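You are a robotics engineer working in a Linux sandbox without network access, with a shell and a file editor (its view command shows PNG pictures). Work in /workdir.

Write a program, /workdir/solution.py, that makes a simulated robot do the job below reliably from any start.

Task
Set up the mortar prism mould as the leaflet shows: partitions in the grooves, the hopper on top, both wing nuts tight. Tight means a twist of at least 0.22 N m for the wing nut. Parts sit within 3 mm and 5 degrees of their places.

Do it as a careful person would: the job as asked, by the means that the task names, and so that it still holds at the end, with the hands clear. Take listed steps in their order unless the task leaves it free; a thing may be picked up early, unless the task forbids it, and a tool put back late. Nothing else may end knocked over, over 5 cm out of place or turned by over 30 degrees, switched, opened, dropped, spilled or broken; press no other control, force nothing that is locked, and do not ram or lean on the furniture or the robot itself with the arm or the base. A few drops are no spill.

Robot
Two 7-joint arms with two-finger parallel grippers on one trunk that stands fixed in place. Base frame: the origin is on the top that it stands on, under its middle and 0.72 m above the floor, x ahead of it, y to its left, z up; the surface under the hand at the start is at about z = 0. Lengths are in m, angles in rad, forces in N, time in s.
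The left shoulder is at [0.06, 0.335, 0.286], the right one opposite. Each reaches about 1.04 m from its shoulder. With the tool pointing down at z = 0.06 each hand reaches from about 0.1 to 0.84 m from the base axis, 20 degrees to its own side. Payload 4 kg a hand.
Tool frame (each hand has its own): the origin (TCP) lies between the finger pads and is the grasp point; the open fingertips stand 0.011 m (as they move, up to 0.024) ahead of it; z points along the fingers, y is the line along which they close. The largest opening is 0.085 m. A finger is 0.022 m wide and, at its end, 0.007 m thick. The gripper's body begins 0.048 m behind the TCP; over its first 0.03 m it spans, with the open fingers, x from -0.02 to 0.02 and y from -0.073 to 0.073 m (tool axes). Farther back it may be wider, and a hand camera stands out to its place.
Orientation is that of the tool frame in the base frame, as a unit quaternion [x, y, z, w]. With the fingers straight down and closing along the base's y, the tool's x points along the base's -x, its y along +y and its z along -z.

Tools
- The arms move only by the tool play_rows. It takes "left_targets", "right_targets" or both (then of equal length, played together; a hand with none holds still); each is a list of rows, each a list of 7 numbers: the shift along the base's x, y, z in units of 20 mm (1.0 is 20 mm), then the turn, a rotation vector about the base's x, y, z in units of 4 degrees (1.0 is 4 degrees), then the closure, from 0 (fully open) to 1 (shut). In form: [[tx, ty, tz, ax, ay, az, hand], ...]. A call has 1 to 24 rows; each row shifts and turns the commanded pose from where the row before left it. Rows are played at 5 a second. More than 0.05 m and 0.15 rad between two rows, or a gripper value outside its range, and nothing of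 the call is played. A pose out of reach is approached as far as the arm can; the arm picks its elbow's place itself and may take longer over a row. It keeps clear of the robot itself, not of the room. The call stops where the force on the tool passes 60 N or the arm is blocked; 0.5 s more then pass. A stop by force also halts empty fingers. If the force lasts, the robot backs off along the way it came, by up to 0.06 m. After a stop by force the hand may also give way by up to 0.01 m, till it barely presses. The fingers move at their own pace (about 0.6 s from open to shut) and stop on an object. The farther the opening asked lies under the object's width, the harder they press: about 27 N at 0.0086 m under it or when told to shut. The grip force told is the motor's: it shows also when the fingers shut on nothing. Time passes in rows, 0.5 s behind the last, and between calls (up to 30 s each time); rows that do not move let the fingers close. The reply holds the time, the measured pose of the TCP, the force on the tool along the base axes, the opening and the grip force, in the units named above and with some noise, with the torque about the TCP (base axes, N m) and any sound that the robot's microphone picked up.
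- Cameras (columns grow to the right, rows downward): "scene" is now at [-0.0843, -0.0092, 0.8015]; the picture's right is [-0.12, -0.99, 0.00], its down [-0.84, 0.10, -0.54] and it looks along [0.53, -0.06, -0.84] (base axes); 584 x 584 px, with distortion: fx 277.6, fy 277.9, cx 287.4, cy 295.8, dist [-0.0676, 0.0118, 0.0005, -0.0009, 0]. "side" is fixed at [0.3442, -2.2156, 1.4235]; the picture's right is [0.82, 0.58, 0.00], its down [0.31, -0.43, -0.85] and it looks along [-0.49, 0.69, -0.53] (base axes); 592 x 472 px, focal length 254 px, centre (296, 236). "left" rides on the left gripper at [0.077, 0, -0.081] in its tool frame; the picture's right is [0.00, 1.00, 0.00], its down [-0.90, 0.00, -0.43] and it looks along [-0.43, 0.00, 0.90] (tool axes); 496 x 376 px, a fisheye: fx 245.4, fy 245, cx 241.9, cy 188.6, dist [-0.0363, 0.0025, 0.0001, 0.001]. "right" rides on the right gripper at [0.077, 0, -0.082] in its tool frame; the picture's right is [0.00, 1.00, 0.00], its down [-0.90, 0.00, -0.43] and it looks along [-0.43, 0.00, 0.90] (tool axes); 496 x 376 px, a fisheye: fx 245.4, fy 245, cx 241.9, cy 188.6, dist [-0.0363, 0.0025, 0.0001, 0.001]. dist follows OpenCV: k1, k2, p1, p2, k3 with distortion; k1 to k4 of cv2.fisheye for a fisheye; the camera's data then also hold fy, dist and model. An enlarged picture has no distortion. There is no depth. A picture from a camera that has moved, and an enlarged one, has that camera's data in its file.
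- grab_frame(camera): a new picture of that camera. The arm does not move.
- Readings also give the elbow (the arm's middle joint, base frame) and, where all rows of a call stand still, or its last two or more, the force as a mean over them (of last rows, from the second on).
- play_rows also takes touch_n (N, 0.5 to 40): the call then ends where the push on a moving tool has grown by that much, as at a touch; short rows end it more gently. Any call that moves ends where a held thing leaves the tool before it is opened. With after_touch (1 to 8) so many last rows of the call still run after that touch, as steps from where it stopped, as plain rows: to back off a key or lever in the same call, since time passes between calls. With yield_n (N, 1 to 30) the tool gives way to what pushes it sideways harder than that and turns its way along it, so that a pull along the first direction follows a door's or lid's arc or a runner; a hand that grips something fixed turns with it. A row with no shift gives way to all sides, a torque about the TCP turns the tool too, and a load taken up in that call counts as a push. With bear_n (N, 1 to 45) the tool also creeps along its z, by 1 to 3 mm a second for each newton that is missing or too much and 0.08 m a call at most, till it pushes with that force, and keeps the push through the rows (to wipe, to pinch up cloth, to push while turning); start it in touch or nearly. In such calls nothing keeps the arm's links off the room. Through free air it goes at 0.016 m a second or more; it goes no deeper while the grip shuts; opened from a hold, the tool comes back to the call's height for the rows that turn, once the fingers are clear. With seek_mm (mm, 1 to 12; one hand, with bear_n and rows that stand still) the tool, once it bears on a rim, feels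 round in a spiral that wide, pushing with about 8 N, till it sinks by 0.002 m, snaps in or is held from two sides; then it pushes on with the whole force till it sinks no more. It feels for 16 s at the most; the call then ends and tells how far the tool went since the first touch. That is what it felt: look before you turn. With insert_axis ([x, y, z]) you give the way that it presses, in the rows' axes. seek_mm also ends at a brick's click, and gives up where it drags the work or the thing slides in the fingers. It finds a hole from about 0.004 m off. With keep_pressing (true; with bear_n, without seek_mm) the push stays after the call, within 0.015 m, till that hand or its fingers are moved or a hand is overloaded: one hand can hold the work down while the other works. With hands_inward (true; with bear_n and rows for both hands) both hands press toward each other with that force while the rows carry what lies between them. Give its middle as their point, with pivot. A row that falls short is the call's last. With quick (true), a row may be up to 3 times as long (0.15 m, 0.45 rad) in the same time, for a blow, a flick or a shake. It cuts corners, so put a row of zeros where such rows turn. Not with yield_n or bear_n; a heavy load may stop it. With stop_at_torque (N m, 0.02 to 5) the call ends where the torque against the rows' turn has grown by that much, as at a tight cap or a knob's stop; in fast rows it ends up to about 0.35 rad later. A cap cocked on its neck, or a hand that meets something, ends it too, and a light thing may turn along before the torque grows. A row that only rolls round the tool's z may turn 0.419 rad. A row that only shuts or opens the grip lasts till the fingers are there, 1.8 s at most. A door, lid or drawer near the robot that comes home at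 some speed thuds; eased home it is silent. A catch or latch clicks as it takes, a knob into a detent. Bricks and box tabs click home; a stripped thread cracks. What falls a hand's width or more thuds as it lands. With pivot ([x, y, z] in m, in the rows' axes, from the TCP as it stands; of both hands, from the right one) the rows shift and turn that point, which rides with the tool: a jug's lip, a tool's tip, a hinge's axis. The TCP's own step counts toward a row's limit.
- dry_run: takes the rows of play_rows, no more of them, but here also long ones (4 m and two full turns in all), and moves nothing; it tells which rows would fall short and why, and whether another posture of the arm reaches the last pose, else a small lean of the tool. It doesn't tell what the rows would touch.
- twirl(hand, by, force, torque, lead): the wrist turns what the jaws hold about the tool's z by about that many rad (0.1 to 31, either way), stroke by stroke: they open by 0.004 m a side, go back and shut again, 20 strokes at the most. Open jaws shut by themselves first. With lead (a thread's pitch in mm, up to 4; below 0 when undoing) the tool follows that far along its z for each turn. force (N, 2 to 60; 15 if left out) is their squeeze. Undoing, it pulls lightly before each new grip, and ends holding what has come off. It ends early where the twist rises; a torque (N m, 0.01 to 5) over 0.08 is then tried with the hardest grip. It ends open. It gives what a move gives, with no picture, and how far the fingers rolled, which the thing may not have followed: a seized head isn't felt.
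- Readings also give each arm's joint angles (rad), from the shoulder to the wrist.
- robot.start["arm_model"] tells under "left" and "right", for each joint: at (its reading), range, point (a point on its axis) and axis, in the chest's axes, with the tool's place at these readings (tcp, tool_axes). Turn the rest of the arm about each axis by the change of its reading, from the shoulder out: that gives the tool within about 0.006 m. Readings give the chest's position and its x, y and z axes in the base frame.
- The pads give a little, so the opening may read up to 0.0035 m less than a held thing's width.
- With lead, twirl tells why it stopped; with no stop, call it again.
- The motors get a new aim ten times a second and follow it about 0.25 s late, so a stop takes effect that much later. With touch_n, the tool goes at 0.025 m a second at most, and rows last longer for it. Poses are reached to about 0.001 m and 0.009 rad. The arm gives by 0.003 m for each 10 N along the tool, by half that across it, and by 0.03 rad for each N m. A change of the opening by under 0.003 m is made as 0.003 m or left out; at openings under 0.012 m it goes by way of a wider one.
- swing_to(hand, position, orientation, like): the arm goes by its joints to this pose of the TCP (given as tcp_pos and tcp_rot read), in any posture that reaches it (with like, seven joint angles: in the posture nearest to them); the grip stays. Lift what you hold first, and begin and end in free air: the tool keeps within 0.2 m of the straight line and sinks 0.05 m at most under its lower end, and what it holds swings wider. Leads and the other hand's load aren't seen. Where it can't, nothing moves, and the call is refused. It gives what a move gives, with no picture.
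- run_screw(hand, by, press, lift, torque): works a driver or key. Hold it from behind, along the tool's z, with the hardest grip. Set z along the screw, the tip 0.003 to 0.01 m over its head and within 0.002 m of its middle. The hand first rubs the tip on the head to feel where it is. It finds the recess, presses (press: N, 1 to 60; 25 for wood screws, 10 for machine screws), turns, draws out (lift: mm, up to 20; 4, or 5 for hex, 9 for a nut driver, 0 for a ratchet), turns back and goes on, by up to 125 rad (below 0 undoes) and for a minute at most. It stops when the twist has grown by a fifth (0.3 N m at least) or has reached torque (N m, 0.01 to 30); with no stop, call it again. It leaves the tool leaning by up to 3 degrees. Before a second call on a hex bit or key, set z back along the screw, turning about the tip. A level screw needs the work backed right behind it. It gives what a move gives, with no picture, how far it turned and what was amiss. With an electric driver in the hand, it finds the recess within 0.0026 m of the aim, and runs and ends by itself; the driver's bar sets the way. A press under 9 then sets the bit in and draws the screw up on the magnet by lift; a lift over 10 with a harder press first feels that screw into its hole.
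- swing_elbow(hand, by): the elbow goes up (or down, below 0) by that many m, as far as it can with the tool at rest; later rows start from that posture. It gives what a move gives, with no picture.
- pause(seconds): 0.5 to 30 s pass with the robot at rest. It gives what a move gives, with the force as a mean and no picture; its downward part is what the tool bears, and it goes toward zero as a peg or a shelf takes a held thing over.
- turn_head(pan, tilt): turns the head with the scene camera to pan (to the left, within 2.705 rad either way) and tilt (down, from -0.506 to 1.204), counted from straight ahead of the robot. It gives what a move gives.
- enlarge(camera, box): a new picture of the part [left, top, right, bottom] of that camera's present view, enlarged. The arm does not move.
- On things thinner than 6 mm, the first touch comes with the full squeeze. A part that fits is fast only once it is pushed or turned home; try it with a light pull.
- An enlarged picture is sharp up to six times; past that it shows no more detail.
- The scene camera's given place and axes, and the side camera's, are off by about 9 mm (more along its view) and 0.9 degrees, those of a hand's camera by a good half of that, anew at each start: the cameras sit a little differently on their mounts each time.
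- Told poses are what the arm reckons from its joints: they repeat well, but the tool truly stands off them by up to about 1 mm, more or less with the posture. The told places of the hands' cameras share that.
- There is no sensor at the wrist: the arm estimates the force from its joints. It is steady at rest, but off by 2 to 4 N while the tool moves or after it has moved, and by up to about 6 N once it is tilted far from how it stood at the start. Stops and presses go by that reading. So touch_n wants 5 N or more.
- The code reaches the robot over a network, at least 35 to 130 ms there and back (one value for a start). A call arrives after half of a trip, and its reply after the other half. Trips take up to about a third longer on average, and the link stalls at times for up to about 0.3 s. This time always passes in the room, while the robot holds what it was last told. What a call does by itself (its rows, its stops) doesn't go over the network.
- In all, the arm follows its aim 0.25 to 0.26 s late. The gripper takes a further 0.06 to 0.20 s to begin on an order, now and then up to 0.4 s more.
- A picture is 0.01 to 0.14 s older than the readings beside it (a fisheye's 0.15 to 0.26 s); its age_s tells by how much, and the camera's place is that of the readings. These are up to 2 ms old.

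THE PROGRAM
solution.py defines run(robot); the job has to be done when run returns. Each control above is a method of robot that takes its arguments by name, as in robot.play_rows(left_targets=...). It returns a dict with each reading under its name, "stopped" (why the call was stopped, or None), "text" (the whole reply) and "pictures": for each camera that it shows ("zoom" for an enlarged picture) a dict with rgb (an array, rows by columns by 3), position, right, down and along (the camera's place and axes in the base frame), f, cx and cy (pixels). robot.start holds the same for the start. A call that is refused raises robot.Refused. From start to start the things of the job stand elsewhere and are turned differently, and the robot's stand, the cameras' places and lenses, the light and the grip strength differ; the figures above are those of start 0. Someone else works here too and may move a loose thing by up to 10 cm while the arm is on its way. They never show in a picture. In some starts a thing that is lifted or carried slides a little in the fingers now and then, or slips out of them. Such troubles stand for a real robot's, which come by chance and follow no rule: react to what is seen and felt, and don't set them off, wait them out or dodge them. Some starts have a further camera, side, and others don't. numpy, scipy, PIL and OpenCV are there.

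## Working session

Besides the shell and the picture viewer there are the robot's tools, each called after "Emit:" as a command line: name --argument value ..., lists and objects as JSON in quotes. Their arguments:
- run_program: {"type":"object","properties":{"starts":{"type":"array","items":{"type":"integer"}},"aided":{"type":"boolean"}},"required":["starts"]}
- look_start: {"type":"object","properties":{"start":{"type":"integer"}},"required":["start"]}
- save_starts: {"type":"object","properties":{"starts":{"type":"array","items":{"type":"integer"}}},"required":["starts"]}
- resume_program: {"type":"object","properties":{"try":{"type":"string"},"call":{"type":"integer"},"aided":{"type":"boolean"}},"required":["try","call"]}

Start 0 reads:
time_s: 0.0
left_tcp_pos: [0.395, 0.2348, 0.3309]
left_tcp_rot: [0.0, 1.0, 0.0, 0.0]
left_ft_force: [0.0, 0.0, 0.0]
left_moment: [0.0, 0.0, 0.0]
left_opening: 0.0852
left_grasp_force: 0.0
left_joint angles: [-0.002, 0.11, -0.309, 1.672, 0.035, 1.365, 2.829]
left_elbow: [0.104, 0.3361, 0.7042]
right_tcp_pos: [0.4438, -0.1218, 0.3366]
right_tcp_rot: [0.001, 1.0, 0.0, 0.001]
right_ft_force: [0.0, 0.0, 0.0]
right_moment: [0.0, 0.0, 0.0]
right_opening: 0.0852
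right_grasp_force: 0.1
right_joint angles: [0.115, 0.353, -0.557, 1.389, 0.187, 1.45, 2.473]
right_elbow: [0.2021, -0.32, 0.6821]
chest position: [-0.0001, 0.0003, 0.2859]
chest axes: [[1.0, 0.0, 0.0], [0.0, 1.0, 0.0], [0.0, 0.0, 1.0]]
head pan, tilt: [-0.12, 1.005]
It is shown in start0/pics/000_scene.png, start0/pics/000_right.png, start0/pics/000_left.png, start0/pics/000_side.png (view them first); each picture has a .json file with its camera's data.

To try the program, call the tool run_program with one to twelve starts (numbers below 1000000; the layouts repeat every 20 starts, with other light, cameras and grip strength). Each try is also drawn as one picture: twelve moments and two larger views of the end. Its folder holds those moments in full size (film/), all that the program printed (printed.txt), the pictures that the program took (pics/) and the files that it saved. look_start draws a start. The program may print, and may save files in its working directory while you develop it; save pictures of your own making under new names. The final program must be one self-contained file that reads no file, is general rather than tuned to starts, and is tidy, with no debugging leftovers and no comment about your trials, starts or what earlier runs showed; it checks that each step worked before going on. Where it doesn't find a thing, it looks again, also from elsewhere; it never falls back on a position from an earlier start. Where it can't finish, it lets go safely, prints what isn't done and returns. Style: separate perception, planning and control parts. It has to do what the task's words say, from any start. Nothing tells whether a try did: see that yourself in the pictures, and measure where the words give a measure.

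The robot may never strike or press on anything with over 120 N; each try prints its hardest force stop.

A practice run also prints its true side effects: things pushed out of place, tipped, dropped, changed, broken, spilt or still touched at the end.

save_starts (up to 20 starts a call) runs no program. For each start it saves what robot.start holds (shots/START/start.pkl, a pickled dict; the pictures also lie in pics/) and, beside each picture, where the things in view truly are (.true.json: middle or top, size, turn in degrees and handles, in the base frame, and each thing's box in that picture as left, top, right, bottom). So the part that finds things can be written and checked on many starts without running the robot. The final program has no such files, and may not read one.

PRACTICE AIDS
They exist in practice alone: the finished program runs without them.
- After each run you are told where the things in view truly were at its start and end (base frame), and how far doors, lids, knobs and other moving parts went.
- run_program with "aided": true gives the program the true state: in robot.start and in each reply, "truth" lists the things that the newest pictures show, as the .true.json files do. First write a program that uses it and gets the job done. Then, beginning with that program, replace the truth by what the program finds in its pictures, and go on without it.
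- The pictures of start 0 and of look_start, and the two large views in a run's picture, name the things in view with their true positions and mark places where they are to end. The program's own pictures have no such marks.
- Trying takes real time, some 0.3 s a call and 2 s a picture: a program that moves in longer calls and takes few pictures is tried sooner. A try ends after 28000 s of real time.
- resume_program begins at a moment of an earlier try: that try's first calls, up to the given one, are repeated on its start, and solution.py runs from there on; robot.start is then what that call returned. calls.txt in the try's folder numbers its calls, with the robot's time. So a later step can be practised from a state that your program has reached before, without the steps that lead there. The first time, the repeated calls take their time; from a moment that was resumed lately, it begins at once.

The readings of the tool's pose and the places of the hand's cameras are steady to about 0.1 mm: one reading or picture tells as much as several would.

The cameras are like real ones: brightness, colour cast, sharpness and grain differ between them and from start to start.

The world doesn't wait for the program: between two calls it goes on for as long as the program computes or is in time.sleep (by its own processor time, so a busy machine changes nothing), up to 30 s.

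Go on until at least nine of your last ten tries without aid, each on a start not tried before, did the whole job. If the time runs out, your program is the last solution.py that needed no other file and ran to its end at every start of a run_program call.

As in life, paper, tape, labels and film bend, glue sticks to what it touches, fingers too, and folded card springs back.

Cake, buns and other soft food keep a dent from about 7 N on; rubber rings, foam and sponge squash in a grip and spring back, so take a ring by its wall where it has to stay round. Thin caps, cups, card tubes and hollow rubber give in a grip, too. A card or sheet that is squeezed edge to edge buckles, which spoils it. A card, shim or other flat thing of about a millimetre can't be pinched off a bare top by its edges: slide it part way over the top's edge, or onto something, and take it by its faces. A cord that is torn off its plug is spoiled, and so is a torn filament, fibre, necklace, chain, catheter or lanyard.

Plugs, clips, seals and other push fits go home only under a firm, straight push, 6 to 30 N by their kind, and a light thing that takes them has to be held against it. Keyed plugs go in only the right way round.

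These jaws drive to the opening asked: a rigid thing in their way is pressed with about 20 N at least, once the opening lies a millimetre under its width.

```bash
cd /workdir; ls -laR . | head -50; cat start0/pics/*.json; nproc; free -g; python3 -c "import cv2,scipy,numpy;print(cv2.__version__,scipy.__version__,numpy.__version__)"; pip list 2>/dev/null
```

```text
.:
total 16
drwxr-xr-x  4 agent agent 4096 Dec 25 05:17 .
drwxr-xr-x 22 root  root  4096 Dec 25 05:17 ..
drwxr-xr-x  2 agent agent 4096 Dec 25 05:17 pics
drwxr-xr-x  3 agent agent 4096 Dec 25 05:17 start0

./pics:
total 8
drwxr-xr-x 2 agent agent 4096 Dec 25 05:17 .
drwxr-xr-x 4 agent agent 4096 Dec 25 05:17 ..

./start0:
total 12
drwxr-xr-x 3 agent agent 4096 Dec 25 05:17 .
drwxr-xr-x 4 agent agent 4096 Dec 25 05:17 ..
drwxr-xr-x 2 agent agent 4096 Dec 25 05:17 pics

./start0/pics:
total 1380
drwxr-xr-x 2 agent agent   4096 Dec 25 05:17 .
drwxr-xr-x 3 agent agent   4096 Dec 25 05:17 ..
-rw-r--r-- 1 agent agent    272 Jan  1  1970 000_left.json
-rw-r--r-- 1 agent agent 261883 Jan  1  1970 000_left.png
-rw-r--r-- 1 agent agent    273 Jan  1  1970 000_right.json
-rw-r--r-- 1 agent agent 250386 Jan  1  1970 000_right.png
-rw-r--r-- 1 agent agent    280 Jan  1  1970 000_scene.json
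-rw-r--r-- 1 agent agent 411572 Jan  1  1970 000_scene.png
-rw-r--r-- 1 agent agent    195 Jan  1  1970 000_side.json
-rw-r--r-- 1 agent agent 455706 Jan  1  1970 000_side.png
{"position": [0.3174, 0.2359, 0.4118], "right": [0.0008, 1.0, -0.0003], "down": [0.9028, -0.0005, 0.4301], "along": [0.4301, -0.0007, -0.9028], "f": 245.4, "cx": 241.9, "cy": 188.6, "fy": 245.0, "dist": [-0.0363, 0.0025, 0.0001, 0.001], "model": "fisheye", "age_s": 0.219}{"position": [0.3669, -0.1221, 0.4183], "right": [0.0017, 1.0, -0.0004], "down": [0.9019, -0.0014, 0.4319], "along": [0.4319, -0.0011, -0.9019], "f": 245.4, "cx": 241.9, "cy": 188.6, "fy": 245.0, "dist": [-0.0363, 0.0025, 0.0001, 0.001], "model": "fisheye", "age_s": 0.208}{"position": [-0.0843, -0.0092, 0.8015], "right": [-0.1207, -0.9927, 0.0], "down": [-0.8377, 0.1018, -0.5365], "along": [0.5326, -0.0647, -0.8439], "f": 277.6, "cx": 287.4, "cy": 295.8, "fy": 277.9, "dist": [-0.0676, 0.0118, 0.0005, -0.0009, 0], "model": "radial", "age_s": 0.104}{"position": [0.3442, -2.2156, 1.4235], "right": [0.8152, 0.5791, 0.0], "down": [0.3087, -0.4346, -0.846], "along": [-0.49, 0.6897, -0.5331], "f": 254.4, "cx": 296.0, "cy": 236.0, "age_s": 0.112}2
               total        used        free      shared  buff/cache   available
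Mem:               3           0           3           0           0           3
Swap:              0           0           0
4.12.0 1.16.1 2.3.5
```

View /workdir/start0/pics/000_scene.png

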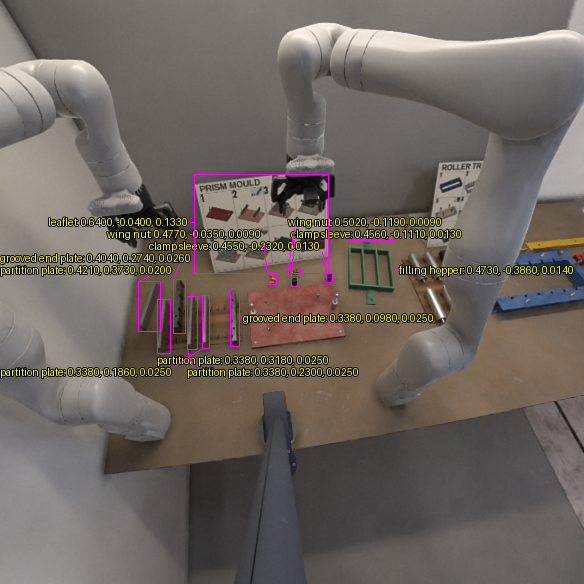

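View /workdir/start0/pics/000_right.png

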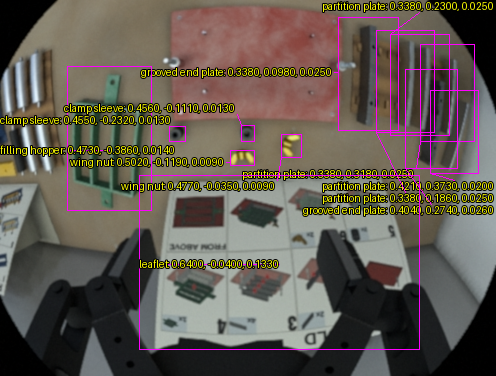

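View /workdir/start0/pics/000_left.png

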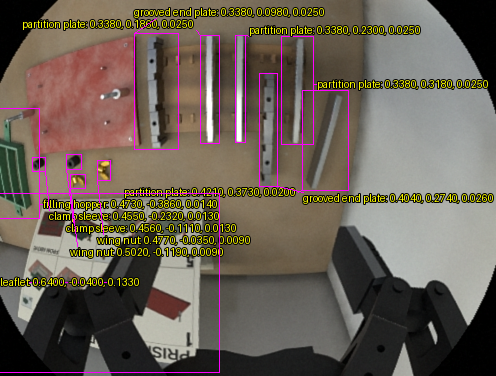

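View /workdir/start0/pics/000_side.png

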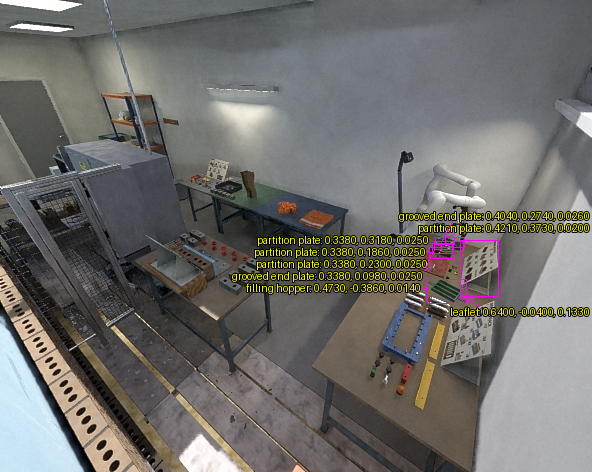

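Emit:
save_starts --starts '[0,1,2,3,4,5,6,7,8,9,10,11,12,13,14,15,16,17,18,19]'

```text
shots/0: start.pkl, pics/000_scene.true.json, pics/000_right.true.json, pics/000_left.true.json, pics/000_side.true.json
shots/1: start.pkl, pics/000_scene.true.json, pics/000_right.true.json, pics/000_left.true.json, pics/000_side.true.json
shots/2: start.pkl, pics/000_scene.true.json, pics/000_right.true.json, pics/000_left.true.json, pics/000_side.true.json
shots/3: start.pkl, pics/000_scene.true.json, pics/000_right.true.json, pics/000_left.true.json, pics/000_side.true.json
shots/4: start.pkl, pics/000_scene.true.json, pics/000_right.true.json, pics/000_left.true.json
shots/5: start.pkl, pics/000_scene.true.json, pics/000_right.true.json, pics/000_left.true.json, pics/000_side.true.json
shots/6: start.pkl, pics/000_scene.true.json, pics/000_right.true.json, pics/000_left.true.json, pics/000_side.true.json
shots/7: start.pkl, pics/000_scene.true.json, pics/000_right.true.json, pics/000_left.true.json
shots/8: start.pkl, pics/000_scene.true.json, pics/000_right.true.json, pics/000_left.true.json, pics/000_side.true.json
shots/9: start.pkl, pics/000_scene.true.json, pics/000_right.true.json, pics/000_left.true.json, pics/000_side.true.json
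shots/10: start.pkl, pics/000_scene.true.json, pics/000_right.true.json, pics/000_left.true.json
shots/11: start.pkl, pics/000_scene.true.json, pics/000_right.true.json, pics/000_left.true.json, pics/000_side.true.json
shots/12: start.pkl, pics/000_scene.true.json, pics/000_right.true.json, pics/000_left.true.json
shots/13: start.pkl, pics/000_scene.true.json, pics/000_right.true.json, pics/000_left.true.json
shots/14: start.pkl, pics/000_scene.true.json, pics/000_right.true.json, pics/000_left.true.json
shots/15: start.pkl, pics/000_scene.true.json, pics/000_right.true.json, pics/000_left.true.json
shots/16: start.pkl, pics/000_scene.true.json, pics/000_right.true.json, pics/000_left.true.json, pics/000_side.true.json
shots/17: start.pkl, pics/000_scene.true.json, pics/000_right.true.json, pics/000_left.true.json, pics/000_side.true.json
shots/18: start.pkl, pics/000_scene.true.json, pics/000_right.true.json, pics/000_left.true.json
shots/19: start.pkl, pics/000_scene.true.json, pics/000_right.true.json, pics/000_left.true.json, pics/000_side.true.json
```

```bash
cd /workdir; ls shots/0 shots/0/pics; cat shots/0/pics/000_scene.true.json; echo; python3 -c "
import pickle
d=pickle.load(open('shots/0/start.pkl','rb'))
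for k,v in d.items():
    if k=='pictures':
        for c,p in v.items(): print(c,{a:(b if a!='rgb' else b.shape) for a,b in p.items()})
    else: print(k,repr(v))
"
```

```text
shots/0:
pics
start.pkl

shots/0/pics:
000_left.json
000_left.png
000_left.true.json
000_right.json
000_right.png
000_right.true.json
000_scene.json
000_scene.png
000_scene.true.json
000_side.json
000_side.png
000_side.true.json
{"time_s": 0.0, "things": [{"name": "partition plate", "centre": [0.338, 0.318, 0.025], "size": [0.166, 0.01, 0.04], "yaw": 0.0, "tilt": 0, "foot_top_z": [0.005, 0.045], "box": [157, 299, 170, 353]}, {"name": "partition plate", "centre": [0.421, 0.373, 0.02], "size": [0.166, 0.01, 0.04], "yaw": -10.0, "tilt": 0, "foot_top_z": [0.0, 0.04], "box": [138, 281, 160, 331]}, {"name": "partition plate", "centre": [0.338, 0.23, 0.025], "size": [0.166, 0.01, 0.04], "yaw": 0.0, "tilt": 0, "foot_top_z": [0.005, 0.045], "box": [187, 296, 197, 349]}, {"name": "partition plate", "centre": [0.338, 0.186, 0.025], "size": [0.166, 0.01, 0.04], "yaw": 0.0, "tilt": 0, "foot_top_z": [0.005, 0.045], "box": [202, 295, 209, 348]}, {"name": "grooved end plate", "centre": [0.404, 0.274, 0.026], "size": [0.014, 0.18, 0.04], "yaw": 91.0, "tilt": 0, "foot_top_z": [0.006, 0.046], "box": [173, 279, 185, 333]}, {"name": "grooved end plate", "centre": [0.338, 0.098, 0.025], "size": [0.014, 0.18, 0.04], "yaw": -90.0, "tilt": 0, "foot_top_z": [0.005, 0.045], "box": [230, 289, 239, 346]}, {"name": "filling hopper", "centre": [0.473, -0.386, 0.014], "size": [0.284, 0.152, 0.028], "yaw": -14.0, "tilt": 0, "foot_top_z": [0.0, 0.028], "box": [347, 240, 395, 305]}, {"name": "clamp sleeve", "centre": [0.455, -0.232, 0.013], "size": [0.022, 0.022, 0.026], "yaw": 68.0, "tilt": 0, "foot_top_z": [0.0, 0.026], "box":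 [326, 273, 332, 282]}, {"name": "clamp sleeve", "centre": [0.456, -0.111, 0.013], "size": [0.022, 0.022, 0.026], "yaw": 67.0, "tilt": 0, "foot_top_z": [0.0, 0.026], "box": [291, 277, 297, 286]}, {"name": "wing nut", "centre": [0.477, -0.035, 0.009], "size": [0.042, 0.018, 0.025], "yaw": 162.0, "tilt": 90, "foot_top_z": [0.0, 0.018], "box": [267, 274, 276, 284]}, {"name": "wing nut", "centre": [0.502, -0.119, 0.009], "size": [0.042, 0.018, 0.025], "yaw": 96.0, "tilt": 90, "foot_top_z": [0.0, 0.018], "box": [288, 267, 300, 275]}, {"name": "leaflet", "centre": [0.64, -0.04, 0.133], "size": [0.42, 0.193, 0.265], "yaw": -87.0, "tilt": 0, "foot_top_z": [0.0, 0.265], "box": [194, 174, 328, 273]}]}
stopped None
text 'time_s: 0.0\nleft_tcp_pos: [0.395, 0.2348, 0.3309]\nleft_tcp_rot: [0.0, 1.0, 0.0, 0.0]\nleft_ft_force: [0.0, 0.0, 0.0]\nleft_moment: [0.0, 0.0, 0.0]\nleft_opening: 0.0852\nleft_grasp_force: 0.0\nleft_joint angles: [-0.002, 0.11, -0.309, 1.672, 0.035, 1.365, 2.829]\nleft_elbow: [0.104, 0.3361, 0.7042]\nright_tcp_pos: [0.4438, -0.1218, 0.3366]\nright_tcp_rot: [0.001, 1.0, 0.0, 0.001]\nright_ft_force: [0.0, 0.0, 0.0]\nright_moment: [0.0, 0.0, 0.0]\nright_opening: 0.0852\nright_grasp_force: 0.1\nright_joint angles: [0.115, 0.353, -0.557, 1.389, 0.187, 1.45, 2.473]\nright_elbow: [0.2021, -0.32, 0.6821]\nchest position: [-0.0001, 0.0003, 0.2859]\nchest axes: [[1.0, 0.0, 0.0], [0.0, 1.0, 0.0], [0.0, 0.0, 1.0]]\nhead pan, tilt: [-0.12, 1.005]'
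time_s 0.0
left_tcp_pos [0.395, 0.2348, 0.3309]
left_tcp_rot [0.0, 1.0, 0.0, 0.0]
left_ft_force [0.0, 0.0, 0.0]
left_moment [0.0, 0.0, 0.0]
left_opening 0.0852
left_grasp_force 0.0
left_joint angles [-0.002, 0.11, -0.309, 1.672, 0.035, 1.365, 2.829]
left_elbow [0.104, 0.3361, 0.7042]
right_tcp_pos [0.4438, -0.1218, 0.3366]
right_tcp_rot [0.001, 1.0, 0.0, 0.001]
right_ft_force [0.0, 0.0, 0.0]
right_moment [0.0, 0.0, 0.0]
right_opening 0.0852
right_grasp_force 0.1
right_joint angles [0.115, 0.353, -0.557, 1.389, 0.187, 1.45, 2.473]
right_elbow [0.2021, -0.32, 0.6821]
chest position [-0.0001, 0.0003, 0.2859]
chest axes [[1.0, 0.0, 0.0], [0.0, 1.0, 0.0], [0.0, 0.0, 1.0]]
head pan, tilt [-0.12, 1.005]
scene {'position': array([-0.0843, -0.0092,  0.8015]), 'right': array([-0.1207, -0.9927,  0.    ]), 'down': array([-0.8377,  0.1018, -0.5365]), 'along': array([ 0.5326, -0.0647, -0.8439]), 'f': 277.6, 'cx': 287.4, 'cy': 295.8, 'fy': 277.9, 'dist': array([-0.0676,  0.0118,  0.0005, -0.0009,  0.    ]), 'model': 'radial', 'age_s': 0.104, 'rgb': (584, 584, 3)}
right {'position': array([ 0.3669, -0.1221,  0.4183]), 'right': array([ 1.7e-03,  1.0e+00, -4.0e-04]), 'down': array([ 0.9019, -0.0014,  0.4319]), 'along': array([ 0.4319, -0.0011, -0.9019]), 'f': 245.4, 'cx': 241.9, 'cy': 188.6, 'fy': 245.0, 'dist': array([-0.0363,  0.0025,  0.0001,  0.001 ]), 'model': 'fisheye', 'age_s': 0.208, 'rgb': (376, 496, 3)}
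left {'position': array([0.3174, 0.2359, 0.4118]), 'right': array([ 8.e-04,  1.e+00, -3.e-04]), 'down': array([ 9.028e-01, -5.000e-04,  4.301e-01]), 'along': array([ 4.301e-01, -7.000e-04, -9.028e-01]), 'f': 245.4, 'cx': 241.9, 'cy': 188.6, 'fy': 245.0, 'dist': array([-0.0363,  0.0025,  0.0001,  0.001 ]), 'model': 'fisheye', 'age_s': 0.219, 'rgb': (376, 496, 3)}
side {'position': array([ 0.3442, -2.2156,  1.4235]), 'right': array([0.8152, 0.5791, 0.    ]), 'down': array([ 0.3087, -0.4346, -0.846 ]), 'along': array([-0.49  ,  0.6897, -0.5331]), 'f': 254.4, 'cx': 296.0, 'cy': 236.0, 'age_s': 0.112, 'rgb': (472, 592, 3)}
arm_model {'left': {'at': [-0.00227, 0.10908, -0.30962, 1.67272, 0.03438, 1.36485, 2.82953], 'range': [[-3.05433, 3.05433], [-2.19911, 2.19911], [-3.05433, 3.05433], [0.03491, 2.53073], [-3.05433, 3.05433], [-2.04204, 2.04204], [-3.05433, 3.05433]], 'point': [[0.06, 0.33, -0.1283], [0.06, 0.3354, 0.0], [0.0829, 0.3418, 0.2092], [0.1039, 0.3358, 0.4185], [0.2961, 0.2669, 0.3761], [0.3947, 0.2349, 0.3545], [0.3947, 0.2348, 0.187]], 'axis': [[0.0, 0.0, -1.0], [-0.0022, 1.0, 0.0], [0.1089, 0.0002, 0.9941], [0.3008, 0.9531, -0.0332], [0.9315, -0.3011, -0.2043], [0.3077, 0.9515, 0.0004], [0.0003, 0.0004, -1.0]], 'slides': [False, False, False, False, False, False, False], 'tcp': [0.3947, 0.2348, 0.045], 'tool_axes': [[-1.0, 0.0007, -0.0003], [0.0007, 1.0, 0.0004], [0.0003, 0.0004, -1.0]]}, 'right': {'at': [0.11484, 0.35186, -0.55763, 1.38893, 0.18588, 1.45107, 2.47383], 'range': [[-3.05433, 3.05433], [-2.19911, 2.19911], [-3.05433, 3.05433], [0.03491, 2.53073], [-3.05433, 3.05433], [-2.04204, 2.04204], [-3.05433, 3.05433]], 'point': [[0.06, -0.33, -0.1283], [0.0606, -0.3353, 0.0], [0.1334, -0.3334, 0.1975], [0.2016, -0.3201, 0.3962], [0.3606, -0.1871, 0.3728], [0.4431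, -0.1219, 0.3603], [0.4434, -0.1218, 0.1928]], 'axis': [[0.0, 0.0, 1.0], [-0.1145, 0.9934, 0.0], [-0.3424, -0.0395, -0.9387], [-0.5907, 0.786, 0.1824], [-0.7805, -0.6139, 0.1179], [-0.6183, 0.7859, -0.0012], [-0.002, -0.0001, 1.0]], 'slides': [False, False, False, False, False, False, False], 'tcp': [0.4437, -0.1218, 0.0508], 'tool_axes': [[-1.0, 0.0011, -0.002], [0.0011, 1.0, 0.0001], [0.002, 0.0001, -1.0]]}}
```

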